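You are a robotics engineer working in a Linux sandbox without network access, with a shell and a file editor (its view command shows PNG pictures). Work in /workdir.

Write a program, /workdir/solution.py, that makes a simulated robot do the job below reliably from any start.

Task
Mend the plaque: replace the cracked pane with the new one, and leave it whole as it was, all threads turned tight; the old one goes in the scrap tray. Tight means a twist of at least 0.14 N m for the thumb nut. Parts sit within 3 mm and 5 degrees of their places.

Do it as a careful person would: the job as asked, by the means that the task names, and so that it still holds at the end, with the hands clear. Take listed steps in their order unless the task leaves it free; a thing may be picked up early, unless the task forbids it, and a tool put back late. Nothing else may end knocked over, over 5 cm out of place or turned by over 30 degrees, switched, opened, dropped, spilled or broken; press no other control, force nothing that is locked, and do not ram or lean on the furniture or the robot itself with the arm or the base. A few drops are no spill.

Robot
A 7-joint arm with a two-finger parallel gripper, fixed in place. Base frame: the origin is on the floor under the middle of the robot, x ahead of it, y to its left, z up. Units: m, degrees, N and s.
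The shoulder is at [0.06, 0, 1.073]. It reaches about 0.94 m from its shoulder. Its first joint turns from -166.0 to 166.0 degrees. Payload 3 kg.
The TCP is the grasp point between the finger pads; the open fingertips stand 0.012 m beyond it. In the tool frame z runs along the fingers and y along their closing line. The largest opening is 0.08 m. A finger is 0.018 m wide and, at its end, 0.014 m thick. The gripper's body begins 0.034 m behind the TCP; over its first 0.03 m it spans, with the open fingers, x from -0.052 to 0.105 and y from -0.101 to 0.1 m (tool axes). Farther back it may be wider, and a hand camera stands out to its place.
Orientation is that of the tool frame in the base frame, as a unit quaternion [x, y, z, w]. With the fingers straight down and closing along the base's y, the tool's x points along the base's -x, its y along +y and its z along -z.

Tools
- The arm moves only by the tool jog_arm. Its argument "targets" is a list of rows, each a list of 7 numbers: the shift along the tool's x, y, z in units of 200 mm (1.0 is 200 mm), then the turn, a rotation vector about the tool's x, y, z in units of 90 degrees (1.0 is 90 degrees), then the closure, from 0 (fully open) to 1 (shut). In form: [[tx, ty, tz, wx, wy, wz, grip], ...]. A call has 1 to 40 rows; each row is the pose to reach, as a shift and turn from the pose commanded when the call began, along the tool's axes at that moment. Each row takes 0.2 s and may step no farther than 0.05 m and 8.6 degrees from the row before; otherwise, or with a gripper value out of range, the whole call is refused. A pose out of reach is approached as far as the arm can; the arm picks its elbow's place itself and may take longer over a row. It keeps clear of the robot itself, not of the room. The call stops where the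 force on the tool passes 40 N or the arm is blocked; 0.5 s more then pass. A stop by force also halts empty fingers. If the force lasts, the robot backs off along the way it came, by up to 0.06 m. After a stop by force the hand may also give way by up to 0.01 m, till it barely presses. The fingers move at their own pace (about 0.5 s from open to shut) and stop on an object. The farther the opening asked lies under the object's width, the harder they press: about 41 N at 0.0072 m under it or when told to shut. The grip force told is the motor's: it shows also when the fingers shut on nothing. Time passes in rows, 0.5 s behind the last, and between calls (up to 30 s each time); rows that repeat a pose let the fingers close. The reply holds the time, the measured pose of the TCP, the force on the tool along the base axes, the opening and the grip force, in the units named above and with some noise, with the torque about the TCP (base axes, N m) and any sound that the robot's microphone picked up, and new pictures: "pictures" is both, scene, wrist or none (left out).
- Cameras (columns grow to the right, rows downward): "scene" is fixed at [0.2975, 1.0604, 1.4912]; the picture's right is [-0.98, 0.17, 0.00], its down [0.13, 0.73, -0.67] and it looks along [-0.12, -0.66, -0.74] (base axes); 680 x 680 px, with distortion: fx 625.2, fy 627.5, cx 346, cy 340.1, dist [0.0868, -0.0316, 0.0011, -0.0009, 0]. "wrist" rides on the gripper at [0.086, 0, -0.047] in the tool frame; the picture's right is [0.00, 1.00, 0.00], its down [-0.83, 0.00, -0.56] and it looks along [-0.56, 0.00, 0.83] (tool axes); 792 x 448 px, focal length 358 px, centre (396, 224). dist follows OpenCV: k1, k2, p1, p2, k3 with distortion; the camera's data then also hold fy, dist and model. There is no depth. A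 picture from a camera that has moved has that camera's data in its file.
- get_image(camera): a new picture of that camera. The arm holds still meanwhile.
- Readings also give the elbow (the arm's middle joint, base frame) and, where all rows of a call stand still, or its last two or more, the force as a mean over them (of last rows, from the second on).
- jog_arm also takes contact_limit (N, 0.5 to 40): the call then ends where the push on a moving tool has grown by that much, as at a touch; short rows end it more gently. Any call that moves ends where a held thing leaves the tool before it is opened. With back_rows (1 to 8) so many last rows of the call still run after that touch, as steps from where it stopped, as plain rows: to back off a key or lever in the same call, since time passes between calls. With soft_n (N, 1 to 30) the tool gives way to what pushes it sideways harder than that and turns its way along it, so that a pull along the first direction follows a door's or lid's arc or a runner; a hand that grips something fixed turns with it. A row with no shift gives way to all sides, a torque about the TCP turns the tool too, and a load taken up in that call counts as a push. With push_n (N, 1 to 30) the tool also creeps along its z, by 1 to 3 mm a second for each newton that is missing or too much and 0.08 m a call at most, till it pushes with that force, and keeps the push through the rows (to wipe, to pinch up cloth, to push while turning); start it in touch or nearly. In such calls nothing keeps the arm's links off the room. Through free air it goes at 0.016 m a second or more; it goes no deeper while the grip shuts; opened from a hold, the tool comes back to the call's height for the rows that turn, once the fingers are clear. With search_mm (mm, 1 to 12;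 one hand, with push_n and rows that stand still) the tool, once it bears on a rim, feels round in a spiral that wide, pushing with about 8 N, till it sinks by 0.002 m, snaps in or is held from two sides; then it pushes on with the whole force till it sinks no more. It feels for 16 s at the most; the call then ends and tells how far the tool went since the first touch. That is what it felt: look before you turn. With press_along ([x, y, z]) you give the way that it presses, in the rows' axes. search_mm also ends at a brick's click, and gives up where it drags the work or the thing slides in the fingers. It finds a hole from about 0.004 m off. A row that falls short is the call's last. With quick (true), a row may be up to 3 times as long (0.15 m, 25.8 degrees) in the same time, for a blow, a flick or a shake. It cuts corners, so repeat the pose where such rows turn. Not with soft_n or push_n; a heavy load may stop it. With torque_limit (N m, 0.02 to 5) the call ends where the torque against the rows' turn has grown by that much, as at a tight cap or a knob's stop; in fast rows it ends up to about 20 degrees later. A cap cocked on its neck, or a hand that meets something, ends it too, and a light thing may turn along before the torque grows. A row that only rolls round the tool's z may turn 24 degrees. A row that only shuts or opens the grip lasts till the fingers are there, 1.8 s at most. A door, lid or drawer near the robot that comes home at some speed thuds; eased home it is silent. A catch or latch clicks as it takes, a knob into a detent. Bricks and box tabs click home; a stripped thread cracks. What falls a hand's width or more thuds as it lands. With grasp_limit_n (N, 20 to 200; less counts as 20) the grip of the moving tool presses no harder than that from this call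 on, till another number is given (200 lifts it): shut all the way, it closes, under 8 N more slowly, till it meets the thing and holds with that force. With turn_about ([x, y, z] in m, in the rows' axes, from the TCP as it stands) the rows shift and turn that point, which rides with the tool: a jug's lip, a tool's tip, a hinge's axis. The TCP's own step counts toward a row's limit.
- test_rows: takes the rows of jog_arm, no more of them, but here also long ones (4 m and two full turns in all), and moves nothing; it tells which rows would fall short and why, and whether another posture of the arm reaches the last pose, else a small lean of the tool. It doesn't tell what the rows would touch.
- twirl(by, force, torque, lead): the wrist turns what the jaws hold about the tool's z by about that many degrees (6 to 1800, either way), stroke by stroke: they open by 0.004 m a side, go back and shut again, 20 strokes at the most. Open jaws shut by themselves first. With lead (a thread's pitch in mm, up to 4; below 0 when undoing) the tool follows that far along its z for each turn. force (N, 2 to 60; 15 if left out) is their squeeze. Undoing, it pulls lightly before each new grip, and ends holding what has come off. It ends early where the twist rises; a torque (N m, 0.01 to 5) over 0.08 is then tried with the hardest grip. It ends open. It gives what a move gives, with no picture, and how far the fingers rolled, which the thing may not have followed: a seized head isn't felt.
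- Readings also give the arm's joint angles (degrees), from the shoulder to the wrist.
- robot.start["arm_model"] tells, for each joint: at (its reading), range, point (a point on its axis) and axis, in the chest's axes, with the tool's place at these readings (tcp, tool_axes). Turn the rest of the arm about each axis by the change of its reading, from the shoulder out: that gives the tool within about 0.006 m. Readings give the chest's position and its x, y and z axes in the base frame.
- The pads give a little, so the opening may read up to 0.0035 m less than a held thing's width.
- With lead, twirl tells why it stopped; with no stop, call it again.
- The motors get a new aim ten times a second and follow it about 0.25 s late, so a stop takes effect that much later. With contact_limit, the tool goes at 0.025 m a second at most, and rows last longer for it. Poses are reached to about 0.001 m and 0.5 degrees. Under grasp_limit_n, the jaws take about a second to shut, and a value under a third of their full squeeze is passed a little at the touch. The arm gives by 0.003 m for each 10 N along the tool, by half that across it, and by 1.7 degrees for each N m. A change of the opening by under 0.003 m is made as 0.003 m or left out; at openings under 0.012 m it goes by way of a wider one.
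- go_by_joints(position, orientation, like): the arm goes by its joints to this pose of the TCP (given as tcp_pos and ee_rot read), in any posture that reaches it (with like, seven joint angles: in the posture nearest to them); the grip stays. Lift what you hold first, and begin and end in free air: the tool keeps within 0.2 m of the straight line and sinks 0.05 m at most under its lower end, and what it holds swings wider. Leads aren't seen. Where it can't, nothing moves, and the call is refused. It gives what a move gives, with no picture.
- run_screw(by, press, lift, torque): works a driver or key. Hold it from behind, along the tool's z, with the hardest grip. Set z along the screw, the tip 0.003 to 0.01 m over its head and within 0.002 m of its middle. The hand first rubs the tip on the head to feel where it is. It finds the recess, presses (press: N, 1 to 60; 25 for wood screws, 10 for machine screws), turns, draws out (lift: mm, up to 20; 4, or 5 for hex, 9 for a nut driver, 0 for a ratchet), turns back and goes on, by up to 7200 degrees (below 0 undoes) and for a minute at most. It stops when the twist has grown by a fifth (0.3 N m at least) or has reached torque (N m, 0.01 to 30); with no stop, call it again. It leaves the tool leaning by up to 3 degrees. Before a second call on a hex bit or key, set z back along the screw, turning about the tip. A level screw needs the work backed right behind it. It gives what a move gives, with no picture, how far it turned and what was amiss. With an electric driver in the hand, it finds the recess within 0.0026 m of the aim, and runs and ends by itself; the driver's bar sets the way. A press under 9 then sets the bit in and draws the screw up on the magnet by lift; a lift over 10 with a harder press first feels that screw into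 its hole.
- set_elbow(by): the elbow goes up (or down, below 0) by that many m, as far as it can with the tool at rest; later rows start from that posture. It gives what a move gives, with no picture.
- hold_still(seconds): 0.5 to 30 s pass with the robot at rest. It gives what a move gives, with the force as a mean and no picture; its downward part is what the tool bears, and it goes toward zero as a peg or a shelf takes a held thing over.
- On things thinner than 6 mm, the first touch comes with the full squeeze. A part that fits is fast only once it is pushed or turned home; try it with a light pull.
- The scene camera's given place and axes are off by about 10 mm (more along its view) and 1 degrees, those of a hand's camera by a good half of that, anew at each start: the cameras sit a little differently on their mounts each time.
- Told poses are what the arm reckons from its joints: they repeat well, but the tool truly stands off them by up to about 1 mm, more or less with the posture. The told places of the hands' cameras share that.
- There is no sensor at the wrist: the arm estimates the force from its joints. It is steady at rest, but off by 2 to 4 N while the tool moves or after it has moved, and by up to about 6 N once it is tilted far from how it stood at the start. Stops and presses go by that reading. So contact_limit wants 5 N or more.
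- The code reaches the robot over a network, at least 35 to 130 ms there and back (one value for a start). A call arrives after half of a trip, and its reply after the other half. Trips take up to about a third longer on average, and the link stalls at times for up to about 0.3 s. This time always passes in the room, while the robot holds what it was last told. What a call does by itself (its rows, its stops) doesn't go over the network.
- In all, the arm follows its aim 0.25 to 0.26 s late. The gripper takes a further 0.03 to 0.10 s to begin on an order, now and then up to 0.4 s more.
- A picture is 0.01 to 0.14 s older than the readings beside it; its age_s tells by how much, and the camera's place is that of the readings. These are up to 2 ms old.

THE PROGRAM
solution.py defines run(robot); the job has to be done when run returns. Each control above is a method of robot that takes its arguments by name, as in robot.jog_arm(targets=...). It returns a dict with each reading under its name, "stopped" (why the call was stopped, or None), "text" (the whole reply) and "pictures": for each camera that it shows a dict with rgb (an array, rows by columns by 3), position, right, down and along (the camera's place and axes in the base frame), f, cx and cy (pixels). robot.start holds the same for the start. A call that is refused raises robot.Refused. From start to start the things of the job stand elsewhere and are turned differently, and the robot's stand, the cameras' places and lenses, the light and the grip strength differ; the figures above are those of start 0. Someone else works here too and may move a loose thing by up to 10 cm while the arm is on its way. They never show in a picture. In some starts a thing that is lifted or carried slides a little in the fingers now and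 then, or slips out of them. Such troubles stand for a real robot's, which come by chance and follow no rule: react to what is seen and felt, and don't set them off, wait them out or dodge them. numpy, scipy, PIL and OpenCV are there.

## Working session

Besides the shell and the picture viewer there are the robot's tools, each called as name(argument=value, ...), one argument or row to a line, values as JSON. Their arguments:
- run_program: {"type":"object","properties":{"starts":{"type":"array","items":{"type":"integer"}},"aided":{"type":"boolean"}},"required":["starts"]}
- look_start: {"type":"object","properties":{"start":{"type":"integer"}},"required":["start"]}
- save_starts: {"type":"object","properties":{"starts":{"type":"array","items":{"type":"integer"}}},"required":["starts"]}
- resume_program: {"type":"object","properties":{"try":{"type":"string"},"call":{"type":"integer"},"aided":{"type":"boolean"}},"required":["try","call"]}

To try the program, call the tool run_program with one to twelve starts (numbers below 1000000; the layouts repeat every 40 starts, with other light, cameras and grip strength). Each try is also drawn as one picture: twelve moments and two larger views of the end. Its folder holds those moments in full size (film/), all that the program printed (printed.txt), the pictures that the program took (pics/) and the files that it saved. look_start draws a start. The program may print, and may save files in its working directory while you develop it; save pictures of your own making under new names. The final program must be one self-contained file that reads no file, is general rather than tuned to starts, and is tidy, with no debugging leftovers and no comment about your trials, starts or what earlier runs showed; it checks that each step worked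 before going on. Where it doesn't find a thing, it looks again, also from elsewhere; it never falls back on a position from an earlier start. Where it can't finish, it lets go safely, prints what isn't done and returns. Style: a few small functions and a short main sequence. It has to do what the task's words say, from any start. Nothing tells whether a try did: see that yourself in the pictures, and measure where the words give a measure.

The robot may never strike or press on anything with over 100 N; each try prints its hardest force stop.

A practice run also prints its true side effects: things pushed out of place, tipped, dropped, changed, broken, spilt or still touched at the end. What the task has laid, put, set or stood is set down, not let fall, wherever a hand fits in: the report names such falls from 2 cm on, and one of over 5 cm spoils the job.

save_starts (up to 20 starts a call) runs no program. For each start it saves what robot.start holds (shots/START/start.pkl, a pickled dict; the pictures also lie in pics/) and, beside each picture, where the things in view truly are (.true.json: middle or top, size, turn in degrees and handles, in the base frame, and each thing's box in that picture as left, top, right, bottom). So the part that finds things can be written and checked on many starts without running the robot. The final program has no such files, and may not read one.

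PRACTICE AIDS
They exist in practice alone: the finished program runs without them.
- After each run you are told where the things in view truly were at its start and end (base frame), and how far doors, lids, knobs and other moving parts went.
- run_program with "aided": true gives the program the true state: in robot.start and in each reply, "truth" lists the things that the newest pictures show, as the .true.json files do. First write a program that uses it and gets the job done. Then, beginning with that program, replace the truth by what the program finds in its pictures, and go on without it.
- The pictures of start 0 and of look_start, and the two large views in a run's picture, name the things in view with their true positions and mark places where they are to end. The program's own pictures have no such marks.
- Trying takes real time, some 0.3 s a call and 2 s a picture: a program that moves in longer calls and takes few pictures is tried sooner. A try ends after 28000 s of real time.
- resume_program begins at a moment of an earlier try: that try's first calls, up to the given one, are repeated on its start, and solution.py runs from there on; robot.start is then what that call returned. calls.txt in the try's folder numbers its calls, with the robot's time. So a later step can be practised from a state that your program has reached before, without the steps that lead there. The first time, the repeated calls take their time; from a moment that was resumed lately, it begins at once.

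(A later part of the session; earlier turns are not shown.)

```bash
cd /workdir && sed -n 420,780p solution.py
```

```text
        """Go by the joints, to a posture like the one given."""
        stop = self.take(self.robot.go_by_joints(
            position=pose[:3, 3].tolist(), orientation=Rotation.from_matrix(pose[:3, :3]).as_quat().tolist(),
            like=[float(angle) for angle in like]))
        if stop:
            raise Trouble(stop)
        self.aim = pose

    def come_round(self, point):
        """Go to a point; if the robot's own body bars the way, pass behind it and come from the right."""
        with suppress(self.robot.Refused):
            return self.travel(*self.upright(point, 0))
        for _ in range(8):
            x, y, _ = self.aim[:3, 3] - self.shoulder
            back = self.shoulder + apply(turn(z=np.degrees(np.arctan2(y, x)) + 10), [0.5, 0, 0.03])
            with suppress(Trouble):
                self.move(self.upright(back, self.reply["joint angles"][6])[0])
            with suppress(self.robot.Refused):
                self.travel(*self.upright(self.shoulder + [0.2, -0.35, 0.13], 0))
                break
        return self.travel(*self.upright(point, 0))

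    def inner_joints(self, hand):
        """The first four joint angles, elbow up, for the tool's pose at roll 0; None where it is out of reach."""
        x, y, z = apply(hand, [0.088, 0, -0.207]) - self.shoulder
        upper, fore, span = 0.3266, 0.3928, np.linalg.norm([x, y, z])
        if not 0.25 < span < 0.713:
            return None
        bow = np.degrees(np.arccos((upper ** 2 + span ** 2 - fore ** 2) / (2 * upper * span)))
        elbow = np.degrees(np.arccos((upper ** 2 + fore ** 2 - span ** 2) / (2 * upper * fore)))
        return [np.degrees(np.arctan2(y, x)), 75.4 - np.degrees(np.arcsin(z / span)) - bow, 0, 206.8 - elbow]

    def upright(self, point, roll):
        """The pose with the fingers down at a point, leaning only where the reach asks it, and its joint angles."""
        x, y, _ = point - self.shoulder
        for lean in np.arange(0, 30, 0.25):
            hand = shift(*point) @ turn(z=np.degrees(np.arctan2(y, x))) @ turn(y=180 - lean)
            joints = self.inner_joints(hand)
            if joints:
                return hand @ turn(z=roll), joints + [0, 180 - lean - joints[1] - joints[3], roll]
        raise Trouble("a place is out of reach")

    def posture(self, pose):
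        """Joint angles that come near to any pose, with the wrist well off its stops."""
        choices = []
        for roll in range(-180, 91, 5):
            hand = pose @ turn(z=-roll)
            joints = self.inner_joints(hand)
            if joints:
                wrist = between(turn(z=joints[0]) @ turn(y=joints[1] + joints[3]), hand)
                twist, skew, bend = Rotation.from_matrix(wrist[:3, :3]).as_euler("ZXY", degrees=True)
                if abs(twist) < 145 and abs(skew) < 25 and bend > -15:
                    choices.append((abs(skew) + abs(twist) / 10, joints + [twist, bend, roll]))
        if not choices:
            raise Trouble("a pose is out of reach")
        return min(choices)[1]

    def view(self, rows=345):
        """A picture of the hand's camera; the rows left out show the fingers."""
        return View(self.robot.get_image(camera="wrist")["pictures"]["wrist"], self.mount, rows)

    def look(self, frame, height, rolls=(90, -90)):
        """Views from a height over a frame's origin, with the wrist at each of the rolls."""
        views = []
        for roll in sorted(rolls, reverse=bool(self.reply["joint angles"][6] > np.mean(rolls))):
            self.travel(*self.upright(apply(frame, [0, 0, height]), roll))
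            views.append(self.view())
        return views

# ---------------------------------------------------------------- finding the things

def red(view):
    return (view.rgb[..., 0] > 1.8 * view.rgb[..., 1] + 5).astype(np.uint8)


def without_red(view):
    view.rgb[cv2.dilate(cv2.erode(red(view), np.ones((5, 5))), np.ones((15, 15))) > 0] = np.nan
    return view


def only_red(view):
    view.rgb[:] = 200 * cv2.morphologyEx(red(view), cv2.MORPH_CLOSE, np.ones((9, 9)))[..., None]
    return view


def glimpse_plaque(arm, place):
    """The plaque's rough pose, from a look toward a place from high up."""
    way = place[:2, 3] - arm.shoulder[:2]
    way *= np.clip(np.linalg.norm(way) - 0.075, 0.45, 0.72) / np.linalg.norm(way)
    arm.come_round(np.r_[arm.shoulder[:2] + way, BENCH_HEIGHT + 0.3])
    view = without_red(arm.view())
    guess, _ = match([view], PLAQUE, place, 0.3, range(0, 360, 4), 0.002)
    if sight_plaque(view, guess)[1] < 0.57:
        raise Trouble("the plaque is not in view")
    return match([view], PLAQUE, guess, 0.01, range(-3, 4), 0.001)[0]


def survey_plaque(arm, bench, guess):
    """Look at the plaque from close by, and learn from its photo how the hand's camera sits."""
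    stations = ((0, 90), (-0.06, 0), (0.06, 0), (0, -90), (0, -180))
    views = [arm.look(guess @ shift(x), 0.12, [roll])[0] for x, roll in stations]
    plaque, mount, share = fit_photo(views, guess)
    plaque, score = match(views, FITTED_PANE, plaque, 0.008, (0, 180), 0.001)
    if share < 0.6 or score < 0.35:
        raise Trouble("what was seen is not the plaque")
    bench.plaque, arm.mount, _ = fit_photo(views, plaque, mount)
    bench.nuts = [bench.plaque @ shift(*stud, NUT_SEAT_Z) for stud in STUDS]


def find_plaque(arm, bench):
    """Look where the scene's camera suggests, then all round."""
    foot = shift(*arm.shoulder[:2], BENCH_HEIGHT)
    scene = without_red(View(arm.robot.get_image(camera="scene")["pictures"]["scene"]))
    places = [match([scene], PLAQUE, foot, 0.85, range(0, 360, 5), 0.0025)[0]]
    places += [foot @ turn(z=angle) @ shift(0.58) for angle in (75, 50, 25, 0, -25, -50, 100)]
    for place in places:
        with suppress(Trouble, arm.robot.Refused):
            return survey_plaque(arm, bench, glimpse_plaque(arm, place))
    raise Trouble("the plaque was not found")


def view_plaque(arm, bench):
    """Look at the plaque, which has some play in its cradle, and note where it now lies."""
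    views = arm.look(bench.plaque, 0.17)
    plaque, _, share = fit_photo(views, bench.plaque, arm.mount)
    if share > 0.5:
        bench.plaque = plaque
    return views


def search(arm, name, near, find, height=0.17, rolls=(90, -90), sure=0.42, within=0.025):
    """Look for a thing from over a place and from round it; find(views, place) gives a pose and a score."""
    for x, y in ((0, 0), (0.1, 0), (-0.1, 0), (0, 0.08), (0.2, 0.04), (-0.2, 0.04)):
        place = near @ shift(x, y)
        with suppress(Trouble, arm.robot.Refused):
            for _ in range(3):
                pose, score = find(arm.look(place, height, rolls), place)
                way = between(place, pose)[:2, 3]
                if score > sure and np.linalg.norm(way) < within:
                    return pose
                if score < 0.7 * sure or np.linalg.norm(way) < 0.01:
                    break
                place = place @ shift(*way)
    raise Trouble(f"the {name} was not found")


def find_tray(arm, bench):
    bench.tray = search(arm, "scrap tray", bench.plaque @ shift(0.24),
                        lambda views, place: locate(views, TRAY, place, 0.13, 30))


def find_block(arm, bench):
    bench.block = search(arm, "new pane's block", bench.plaque @ shift(-0.2),
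                         lambda views, place: locate(views, BLOCK, place, 0.13, 30))


def known_outlines(bench, nuts, panes=()):
    """Points along the outlines of the things whose places are known."""
    things = [(bench.plaque, PLAQUE + BARE_STUDS), (bench.tray, TRAY + TRAY_FLOOR), (bench.block, BLOCK)]
    things += [(nut, [rings(NUT_WIDTH, NUT_HEIGHT)]) for nut in nuts] + [(pane, [arch(PANE_THICK)]) for pane in panes]
    return np.vstack([lifted(frame, flat, z) for frame, shape in things for flat, _, z in shape])


def room(pose, boxes, points):
    """How far the points keep from boxes (middle and half size) that ride with the tool."""
    local = apply(np.linalg.inv(pose), points)
    return min((abs(local - middle) - half).max(1).min() for middle, half in boxes)


# ---------------------------------------------------------------- the nuts

NUT_OPEN, NUT_LOOSE, NUT_SHUT = 0.036, 0.028, 0.016
NUT_GRIP_Z, NUT_HOVER_Z, NUT_CARRY_Z = 0.0145, 0.027, 0.077
NUT_SPOTS = ((0.115, 0.028), (0.115, -0.068), (0.115, -0.02))
TIGHT = 0.18
# The open fingers and the gripper's body, as boxes in the tool's frame: middle and half size.
HAND = (((0, 0, -0.011), (0.009, 0.034, 0.023)), ((0.0265, 0, -0.064), (0.0785, 0.101, 0.03)))


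def other_nuts(bench, number):
    return bench.nuts[:number] + bench.nuts[number + 1:]


def note_nut(bench, number, pose, floor=0.0):
    bench.nuts[number] = bench.plaque @ shift(*between(bench.plaque, pose)[:2, 3], floor)


def find_nut(arm, bench, number):
    nut = search(arm, "thumb nut", bench.nuts[number],
                 lambda views, place: locate_nut(views, place, other_nuts(bench, number)), 0.13, (90, 0, -90, -180))
    note_nut(bench, number, nut)
    return nut


def clearest_grasp(arm, bench, number, nut):
    """The grasp of a loose nut, and its joint angles, that keeps the hand clear of the things around.

    A lying nut is best taken squarely, with its hole pointing away from the hand's camera.
    """
    points = known_outlines(bench, other_nuts(bench, number), [bench.plaque @ shift(z=SEAT_Z)])
    lying = abs(nut[2, 2]) < 0.5
    lowest = nut[:3, 3] + [0, 0, NUT_GRIP_Z - (NUT_WIDTH if lying else NUT_HEIGHT) / 2]
    choices = []
    for lift, roll in product((0, 0.0055), range(-200, 101, 5)):
        pose, like = arm.upright(lowest + [0, 0, lift], roll)
        clear, axis = room(pose, HAND, points), between(pose, nut)[:3, 2]
        if lying:
            merits = axis[0] > 0.97, -lift, abs(axis).max()
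        else:
            merits = -lift, min(clear, 0.008), -abs(roll + 90)
        choices.append(((min(clear, 0.001), merits), pose, like))
    return max(choices, key=lambda choice: choice[0])[1:]


def close_on_nut(arm, pose, gap):
    """Lower the open fingers to a pose and shut them. Tells whether they hold a nut."""
    if arm.move(pose, step=0.003, contact_limit=8):
        raise Trouble("the fingers met something on the way to a nut")
    arm.grip(gap)
    return arm.holds(NUT_HEIGHT - 0.003)


def pick_nut(arm, bench, number, nut):
    """Grip a loose nut. Returns where its hole points, in the tool's axes."""
    pose, like = clearest_grasp(arm, bench, number, nut)
    arm.travel(shift(z=0.09) @ pose, like)
    arm.grip(NUT_OPEN)
    arm.move(shift(z=0.025) @ pose, step=0.02)
    if nut_scores([arm.view(None)], nut, nut[:3, 3] + NUDGES).max() < 0.25 or not close_on_nut(arm, pose, 0):
        raise Trouble("a nut is no longer where it was seen")
    return -between(pose, nut)[:3, 2]


def carry_nut(arm, bench, number, *poses):
    way = [shift(z=max(0.0, BENCH_HEIGHT + NUT_CARRY_Z - arm.aim[2, 3])) @ arm.aim]
    if arm.reply["joint angles"][6] > 0:
        way.append(arm.upright(way[0][:3, 3], 0)[0])
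    try:
        arm.move(*way, *poses, step=0.02, grasp_limit_n=200)
    finally:
        note_nut(bench, number, arm.pose)
    if not arm.holds(NUT_HEIGHT - 0.003):
        raise Trouble("a nut has left the fingers")


def park_nut(arm, bench, number):
    down = bench.plaque @ shift(*NUT_SPOTS[number]) @ turn(x=180)
    carry_nut(arm, bench, number, shift(z=NUT_CARRY_Z) @ down, shift(z=NUT_HOVER_Z) @ down)
    arm.touch(0.02)
    arm.grip(NUT_OPEN)
    arm.rise(0.1)


def tip_nut(arm, bench, number, spot):
    """Set the held nut down at the bench's edge, on the side that faced away from the hand's camera."""
    down = turn(z=90) @ turn(x=180)
    inland, low = spot @ shift(0.075, 0.045), spot @ shift(z=NUT_HOVER_Z)
    carry_nut(arm, bench, number, inland @ shift(z=NUT_CARRY_Z) @ down, inland @ shift(z=NUT_HOVER_Z) @ down,
              low @ down, low @ turn(x=85) @ down)
    arm.touch(0.022)
    arm.grip(NUT_OPEN)
    arm.rise(0.04)
    arm.move(spot @ shift(z=0.12) @ down)


def spot_at_bench_edge(arm, bench):
    """A spot so near the bench's front edge that the hand can lie level there."""
    guess = bench.plaque @ shift(-0.2, BENCH_EDGE_Y)
    edge, score = match(arm.look(guess, 0.15), BENCH_EDGE, guess, 0.04, np.arange(-2, 2.1, 0.5), 0.001)
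    if score < 0.35:
        raise Trouble("the bench's edge was not found")
    return guess @ shift(y=between(guess, edge)[1, 3] + 0.022)


def stand_nut_up(arm, bench, number):
    """Find a loose nut and, a quarter turn at a time, bring it to stand on its hole. Returns its pose."""
    for _ in range(6):
        nut = find_nut(arm, bench, number)
        if nut[2, 2] > 0.5:
            return nut
        spot = spot_at_bench_edge(arm, bench)
        hole = pick_nut(arm, bench, number, nut)
        if min(hole[0], hole[2]) < -0.9:
            tip_nut(arm, bench, number, spot)
        else:
            park_nut(arm, bench, number)
    raise Trouble("a nut does not stand upright")


def spin_nut(arm, strokes, way):
    """Turn the nut between the fingers by half turns: way 1 does it up, way -1 undoes it."""
    waypoints, pose, press = [], arm.aim, 0.001 * (way > 0)
    for _ in range(strokes):
        waypoints += [(pose, NUT_SHUT)]
        waypoints += [(shift(z=-press - way * PITCH * angle / 360) @ pose @ turn(z=way * angle), NUT_SHUT)
                      for angle in (0, 90, 180, 180)]
        waypoints += [(waypoints[-1][0], NUT_LOOSE)]
        pose = shift(z=-way * PITCH / 2) @ pose
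        waypoints += [(pose @ turn(z=way * angle), NUT_LOOSE) for angle in (180, 90, 0)]
    arm.follow(waypoints, swing=23.9)


def tighten_nut(arm):
    """Run the nut down to the torque; as the arm feels that only roughly, nip it up till the pads slip."""
    spin_nut(arm, 10, 1)
    if "torque asked" not in arm.take(arm.robot.twirl(by=900, force=60, lead=1e3 * PITCH, torque=TIGHT)):
        raise Trouble("a nut does not come tight")
    arm.grip(0)
    arm.move(arm.aim @ turn(z=30), swing=4)
    arm.grip(NUT_OPEN)
    arm.rise(0.12)


def unscrew_nut(arm, stud):
    pose, like = arm.upright(apply(stud, [0, 0, NUT_SEAT_Z + NUT_GRIP_Z]), 45)
    arm.travel(shift(z=0.05) @ pose, like)
    arm.grip(NUT_OPEN)
    if not close_on_nut(arm, pose, NUT_SHUT):
        raise Trouble("the fingers missed a nut")
    spin_nut(arm, 11, -1)
    if "come off" not in arm.take(arm.robot.twirl(by=-720, force=20, lead=-1e3 * PITCH, torque=1.0)):
        raise Trouble("a nut did not come off")
    arm.gap = NUT_SHUT


def remove_nut(arm, bench, number):
    """Bring a nut from its stud, or from where it fell, to a spot beside the plaque."""
    nut, stud = find_nut(arm, bench, number), bench.plaque @ shift(*STUDS[number])
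    if distance(bench.nuts[number], stud) < 0.007:
        unscrew_nut(arm, stud)
    else:
        pick_nut(arm, bench, number, nut)
    park_nut(arm, bench, number)


def nut_over_seat(arm, bench, number):
    """How far the nut on a stud stands over its seat; None where the stud is bare."""
    views = view_plaque(arm, bench)
    stud = bench.plaque @ shift(*STUDS[number])
    score, rise = max((match(views, nut_shape(NUT_SEAT_Z + rise), stud, 0.003, [0], 0.0004)[1], rise)
                      for rise in np.arange(-0.002, 0.009, 0.0005))
    return rise if score > 0.35 else None


def fit_nut(arm, bench, number):
    if nut_over_seat(arm, bench, number) is not None:
        remove_nut(arm, bench, number)
    pick_nut(arm, bench, number, stand_nut_up(arm, bench, number))
    pose, _ = arm.upright(apply(bench.plaque, [*STUDS[number], NUT_SEAT_Z + NUT_GRIP_Z]), -135)
    carry_nut(arm, bench, number, shift(z=NUT_CARRY_Z - NUT_SEAT_Z - NUT_GRIP_Z) @ pose)
    if abs(arm.touch(0.025) - STUD_Z - NUT_GRIP_Z) > 0.0025:
        park_nut(arm, bench, number)
        raise Trouble("a nut met its stud at the wrong height")
    tighten_nut(arm)
    rise = nut_over_seat(arm, bench, number)
    if rise is None or rise > 0.0035:
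        raise Trouble("a nut is not down on the pane")
    note_nut(bench, number, pose, NUT_SEAT_Z)


# ---------------------------------------------------------------- the panes
```

```bash
cd /workdir && sed -n 780,1080p solution.py
```

```text
# ---------------------------------------------------------------- the panes

FINGERTIP = 0.012
FAR_STUD_Y = STUDS[0][1]
EDGE_TO_HOLE = PANE_LENGTH / 2 + FAR_STUD_Y
# How a pane is held: the turn from its straight edge to the edge held, the hand's swivel about the closing line,
# the offset along the edge, and the pane's size across.
Hold = namedtuple("Hold", "side swivel offset size")
STRAIGHT_EDGE = Hold(0, 15, 0.0, PANE_LENGTH)
HOLDS = [Hold(side, swivel, offset - 0.008 * np.sign(side), PANE_WIDTH if side else PANE_LENGTH)
         for side, swivels in ((0, (30, 15)), (90, (15, 0, -15, -30)), (-90, (0, -15, -30)))
         for swivel, offset in product(swivels, np.linspace(-0.03, 0.03, 5))]
WIDE_HAND = [((0, y, -0.011), (0.009, 0.007, 0.023)) for y in (-0.047, 0.047)] + [((0, 0, -0.064), (0.03, 0.101, 0.03))]


def edge_pose(pivot, length, angle, slope=None, gap=None, depth=0.012, hold=STRAIGHT_EDGE):
    """The tool's pose with a pane's straight edge on the lower finger pad, depth from the fingertip.

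    The edge lies length from the pivot (y, z) and is raised about it by angle. The fingers point down
    by slope (along the pane if left out) and are open by gap (pinching the edge if left out).
    """
    slope = angle if slope is None else slope
    if gap is None:
        skew = np.radians(slope - angle)
        gap = (0.0035 + 0.0143 * np.sin(skew)) / np.cos(skew)
    edge = turn(z=hold.side) @ shift(hold.offset, *pivot) @ turn(x=-angle) @ shift(y=-length)
    return (edge @ turn(x=angle - slope) @ shift(0, depth - FINGERTIP, gap / 2)
            @ turn(x=-90) @ turn(z=180 * (hold.side > 0)) @ turn(y=hold.swivel))


def reach_edge(arm, pane, pose, gap):
    """Bring the open fingers round a pane's straight edge."""
    x, y, _ = (pane @ pose)[:3, 3] - arm.shoulder
    arm.travel(pane @ shift(0, -0.02, 0.09) @ pose, [np.degrees(np.arctan2(y, x)) + 10, 25, 0, 140, -105, 35, 40])
    arm.grip(gap)
    arm.move(pane @ shift(0, -0.02) @ pose, step=0.02)
    arm.move(pane @ pose, step=0.005)


def carry_pane(arm, *poses, **options):
    arm.move(*poses, **options)
    if not arm.holds(most=PANE_THICK + 0.002):
        raise Trouble("the pane is not in the fingers")


def touch_pane(arm, spot):
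    """Set two fingertips on a spot of a pane. Returns the height of the pane's underside there."""
    pose, like = arm.upright(spot + [0, 0, 0.006], 0)
    arm.travel(shift(z=0.07) @ pose, like)
    arm.grip(0.024)
    arm.move(shift(z=0.018) @ pose, step=0.02)
    return arm.touch(0.035) - FINGERTIP - PANE_THICK


def slide_pane(arm, pane, goal, wobble=False, **options):
    """Press on the touched pane and slide it to the goal; with wobble, then feel round in a spiral."""
    arm.rise(-0.003)
    spiral = [shift(0.00008 * k * np.cos(0.6 * k), 0.00008 * k * np.sin(0.6 * k), -0.00005 * k)
              for k in range(32 if wobble else 1)]
    way = [goal @ step @ between(pane, arm.aim) for step in spiral]
    arm.move(*way, step=0.003, swing=2, contact_limit=30, **options)
    arm.rise(0.06)


def settle_pane(arm, goal, heights, prop_y, play):
    """Slide a pane that lies near the goal till it rests there, at the first of the heights.

    It is pressed at prop_y, over the middle of what bears it. Returns its pose, or None if it isn't there.
    """
    for _ in range(5):
        views = arm.look(goal, 0.17)
        finds = [(*locate(views, pane_shape(z), goal, 0.07, 20), z) for z in heights]
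        pane, score, z = max(finds, key=lambda find: find[1])
        if score < 0.33:
            return None
        if z == heights[0] and score > 0.48 and distance(goal, pane) < play:
            return pane
        felt = touch_pane(arm, apply((goal + pane) / 2, [0, prop_y, z + PANE_THICK]))
        if abs(felt - heights[0]) < 0.0015 and distance(goal, pane) < play:
            arm.rise(0.06)
            return pane
        slide_pane(arm, pane, goal, wobble=len(heights) > 1)
    raise Trouble("a pane does not come to rest in its place")


def settle_on_plaque(arm, bench):
    view_plaque(arm, bench)
    return settle_pane(arm, bench.plaque, (SEAT_Z, SEAT_Z + 0.005, STUD_Z), np.mean(STUDS, 0)[1], 0.003) is not None


def lies_in_tray(arm, bench):
    find_tray(arm, bench)
    bench.scrap, score = locate(arm.look(bench.tray, 0.17), pane_shape(TRAY_FLOOR_Z), bench.tray, 0.03, 24)
    return score > 0.48


def settle_on_block(arm, bench):
    """Slide the new pane forward on its block, till the hand has room under its edge. Returns its pose."""
    find_block(arm, bench)
    return settle_pane(arm, bench.block @ shift(y=-0.023), [BLOCK_Z], 0.009, 0.008)


def lift_off_studs(arm, plaque):
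    """Raise the straight edge on the lower finger, pinch it, draw the pane off the far stud and stand it up."""
    pivot, gap = (FAR_STUD_Y + 0.0065, SEAT_Z), 0.036
    length = PANE_LENGTH / 2 + pivot[0]
    reach_edge(arm, plaque, edge_pose(pivot, length, 0, 52, gap - 0.006, 0.011), gap)
    arm.move(*[plaque @ edge_pose(pivot, length, angle, 52, gap, 0.011) for angle in range(14)],
             *[plaque @ edge_pose(pivot, length, 13.5, slope, gap, 0.011) for slope in np.linspace(52, 19, 9)])
    arm.grip(0)
    carry_pane(arm, *[plaque @ edge_pose((FAR_STUD_Y, 0.0365 + 0.002 * k), EDGE_TO_HOLE, 19 - 0.7 * k)
                      for k in range(1, 9)])
    arm.rise(0.01)
    carry_pane(arm, *[plaque @ edge_pose((0.087, 0.057), PANE_LENGTH, angle) for angle in np.linspace(14, 68, 10)])


def follow_tray(arm, bench):
    """Bring the held pane over the tray, and see whether the tray still stands there."""
    for _ in range(3):
        carry_pane(arm, bench.tray @ edge_pose((0.04, 0.057), PANE_LENGTH, 68))
        view = only_red(arm.view())
        view.rgb[:, int(view.middle[0]) - 80:int(view.middle[0]) + 80] = np.nan  # the held pane, seen edge on
        seen, score = locate([view], TRAY, bench.tray, 0.13, 30)
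        if score < max(0.35, 1.25 * locate([view], TRAY, bench.tray, 0.005, 2)[1]):
            return
        bench.tray = seen


def lay_in_tray(arm, tray, hold=STRAIGHT_EDGE):
    """Stand the held pane by the tray's wall, then let its edge down on the lower finger."""
    def pose(from_wall, height, *angles):
        pivot = (hold.size / 2 + 0.016 - from_wall, TRAY_FLOOR_Z + 0.0005 + height)
        return tray @ edge_pose(pivot, hold.size, *angles, hold=hold)

    carry_pane(arm, pose(0.0065, 0.05, 60), pose(0.0065, 0.012, 60))
    arm.move(pose(0.0065, 0, 60), step=0.003, contact_limit=8)
    arm.grip(0.05)
    steps = [(angle, slope, 0.05) for angle, slope in np.linspace((60 - 1.4 / hold.size, 60), (30, 66), 10)]
    steps += [(angle, 66, 0.06) for angle in np.linspace(30, 1.4 / hold.size, 10)]
    arm.follow([(pose(0, 0, *step, 0.017), step[2]) for step in steps])
    arm.move(pose(0.01, 0, *steps[-1], 0.017), step=0.002)
    arm.rise(0.12)


def lay_on_block(arm, block, hold):
    """Lean the held pane on the block's far edge, then lower it onto the top."""
    def pose(height, *angles):
        return block @ edge_pose((0.03, BLOCK_Z + height), hold.size / 2 + 0.03, *angles, hold=hold)

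    carry_pane(arm, pose(0.07, 50), pose(0.015, 45))
    arm.move(*[pose(0, *step) for step in np.linspace((42, 45), (14, 55), 8)], step=0.004, contact_limit=20)
    arm.grip(0.06)
    arm.move(arm.aim @ shift(z=-0.025), step=0.005)
    arm.rise(0.1)


def hook_way(pane, hold, slope):
    """The poses in which the lower finger comes before a fallen pane's edge, goes under it, and stands the pane up."""
    side = pane @ turn(z=hold.side)
    edge = apply(side, [hold.offset, -hold.size / 2, 0])
    foot = max(lifted(pane, arch(0)[0], 0)[:, 2].min(), BENCH_HEIGHT)
    angle = np.degrees(np.arcsin((edge[2] - foot) / hold.size))
    frame = (shift(*edge) @ turn(z=heading(side)) @ turn(x=-angle)
             @ shift(-hold.offset, hold.size) @ turn(x=angle) @ turn(z=-hold.side))
    steps = ((-0.023, angle, slope, 0.08), (0, angle, slope, 0.08), (0, 45, 45, None))
    return [frame @ edge_pose((back, 0), hold.size, *step, 0.015, hold) for back, *step in steps]


def plan_hook(arm, bench, pane):
    """A hold within reach that leaves the hand room, its way and the joint angles for it; None where there is none."""
    x, y = np.mgrid[-0.35:0.4:0.003, BENCH_EDGE_Y:0.25:0.003].reshape(2, -1)
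    ground = np.c_[x, y, np.where((abs(x) < 0.078) & (abs(y) < 0.1), PHOTO_Z, 0.003)]
    points, choices = np.vstack([apply(bench.plaque, ground), known_outlines(bench, bench.nuts)]), []
    for hold, slope in product(HOLDS, range(20, 41, 4)):
        way = hook_way(pane, hold, slope)
        clear = min(room(pose, WIDE_HAND, points) for pose in way[:2])
        merit = min(clear, 0.005) - abs(hold.offset) / 8 - abs(slope - 32) / 2500 - abs(hold.swivel - 5) / 10000
        if clear > 0:
            choices.append((merit, hold, way))
    for _, hold, way in sorted(choices, key=lambda choice: -choice[0]):
        with suppress(Trouble):
            return hold, way, arm.posture(way[0])
    return None


def find_fallen_pane(arm, bench, other_pane):
    known = known_outlines(bench, bench.nuts, [other_pane])
    return search(arm, "fallen pane", bench.plaque,
                  lambda views, place: locate_fallen_pane(views, place, known, other_pane),
                  height=0.2, rolls=(90, 0, -90, -180), sure=0.32, within=0.045)


def free_an_edge(arm, plaque, pane):
    """Slide a pane that rides on the far stud aside, so that the stud props its edge; draw any other forward."""
    x, y, _ = between(plaque, pane)[:3, 3]
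    stud = between(pane, plaque @ shift(0, FAR_STUD_Y, STUD_Z))[:3, 3]
    touch_pane(arm, apply(pane, [0, 0, PANE_THICK]))
    if (abs(stud) < (0.04, 0.08, 0.008)).all():
        slide_pane(arm, level(pane), plaque @ shift(-0.045, FAR_STUD_Y), push_n=7)
    else:
        slide_pane(arm, level(pane), plaque @ shift(x, max(y - 0.04, BENCH_EDGE_Y + 0.06)))


def lift_fallen_pane(arm, bench, pane, goal):
    """Put the lower finger under a raised edge, shut, and bring the pane over the goal. Returns the hold."""
    plan = plan_hook(arm, bench, pane)
    if plan is None:
        free_an_edge(arm, bench.plaque, pane)
        raise Trouble("the fallen pane had to be shifted")
    hold, (outside, under, upright), like = plan
    arm.travel(shift(z=0.09) @ outside, like)
    arm.grip(0.08)
    arm.move(shift(z=0.025) @ outside, step=0.02)
    if arm.move(outside, step=0.003, contact_limit=8):
        raise Trouble("the hand met something on the way to the pane")
    arm.follow([(under, gap) for gap in np.linspace(0.08, 0, 7)], step=0.005)
    arm.grip(0)
    carry_pane(arm, upright, shift(z=0.1) @ upright, step=0.015)
    over = goal @ edge_pose((hold.size / 2, 0.1), hold.size, 60, hold=hold)
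    arm.travel(over, arm.posture(over))
    return hold


def lift_off_block(arm, pane):
    """Pinch the edge that overhangs the block, and raise the pane by it."""
    pivot = (0.068, BLOCK_Z)
    length = PANE_LENGTH / 2 + pivot[0]
    reach_edge(arm, pane, edge_pose(pivot, length, 0, 34, 0.020, 0.011), 0.026)
    arm.move(pane @ edge_pose(pivot, length, 0, 28), step=0.005)
    arm.grip(0)
    carry_pane(arm, *[pane @ edge_pose(pivot, length, *step) for step in np.linspace((3, 26), (16, 16), 4)], step=0.005)
    arm.rise(0.035)


def lay_on_studs(arm, plaque):
    """Hook the held pane's far hole over its stud, then lower the edge."""
    carry_pane(arm, plaque @ edge_pose((FAR_STUD_Y, 0.06), EDGE_TO_HOLE, 18), step=0.025)
    arm.move(plaque @ edge_pose((FAR_STUD_Y, STUD_Z), EDGE_TO_HOLE, 17), step=0.003)
    steps = ((15, 22), (13, 28), (10, 32), (7, 35), (4, 37), (1, 39))
    arm.move(*[plaque @ edge_pose((FAR_STUD_Y, STUD_Z), EDGE_TO_HOLE, *step) for step in steps],
             step=0.004, swing=3, contact_limit=20)
    arm.grip(0.03)
    arm.move(arm.aim @ shift(z=-0.025), step=0.005)
    arm.rise(0.1)


def scrap_old_pane(arm, bench):
    if settle_on_plaque(arm, bench):
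        lift_off_studs(arm, bench.plaque)
        follow_tray(arm, bench)
        lay_in_tray(arm, bench.tray)
    elif not lies_in_tray(arm, bench):
        pane = find_fallen_pane(arm, bench, bench.block @ shift(z=BLOCK_Z))
        if (abs(between(bench.tray, pane)[:2, 3]) < (0.07, 0.09)).all():
            touch_pane(arm, apply((pane + bench.tray) / 2, [0, 0, 0.008]))
            slide_pane(arm, level(pane), bench.tray)
        else:
            lay_in_tray(arm, bench.tray, lift_fallen_pane(arm, bench, pane, bench.tray))
    if not lies_in_tray(arm, bench):
        raise Trouble("the cracked pane is not in the tray")


def fit_new_pane(arm, bench):
    if settle_on_plaque(arm, bench):
        return
    pane = settle_on_block(arm, bench)
    if pane is None:
        pane = find_fallen_pane(arm, bench, bench.scrap @ shift(z=TRAY_FLOOR_Z))
        lay_on_block(arm, bench.block, lift_fallen_pane(arm, bench, pane, bench.block))
        pane = settle_on_block(arm, bench)
    if pane is None:
        raise Trouble("the new pane is not on its block")
    lift_off_block(arm, pane)
    lay_on_studs(arm, bench.plaque)
    if not settle_on_plaque(arm, bench):
        raise Trouble("the new pane is not on the plaque")


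# ---------------------------------------------------------------- the job

def attempt(arm, bench, step, *details):
    """Do a step; after trouble, let go and begin it anew. Tells whether it got done."""
    for _ in range(7):
        try:
            step(arm, bench, *details)
            return True
        except (Trouble, arm.robot.Refused) as trouble:
            print(f"{step.__name__}: {trouble}")
            arm.let_go()
    return False


def run(robot):
    arm, bench = Arm(robot), SimpleNamespace(plaque=None, tray=None, block=None, nuts=None, scrap=None)
    steps = [("find the plaque", find_plaque), ("find the scrap tray", find_tray), ("find the new pane", find_block)]
    steps += [(f"take off nut {number + 1}", remove_nut, number) for number in (0, 1, 2)]
    steps += [("scrap the cracked pane", scrap_old_pane), ("fit the new pane", fit_new_pane)]
    steps += [(f"do up nut {number + 1}", fit_nut, number) for number in (2, 1, 0)]
    while steps and attempt(arm, bench, *steps[0][1:]):
        steps.pop(0)
    print("Not done: " + ", ".join(step[0] for step in steps) if steps else "The plaque is mended.")
```

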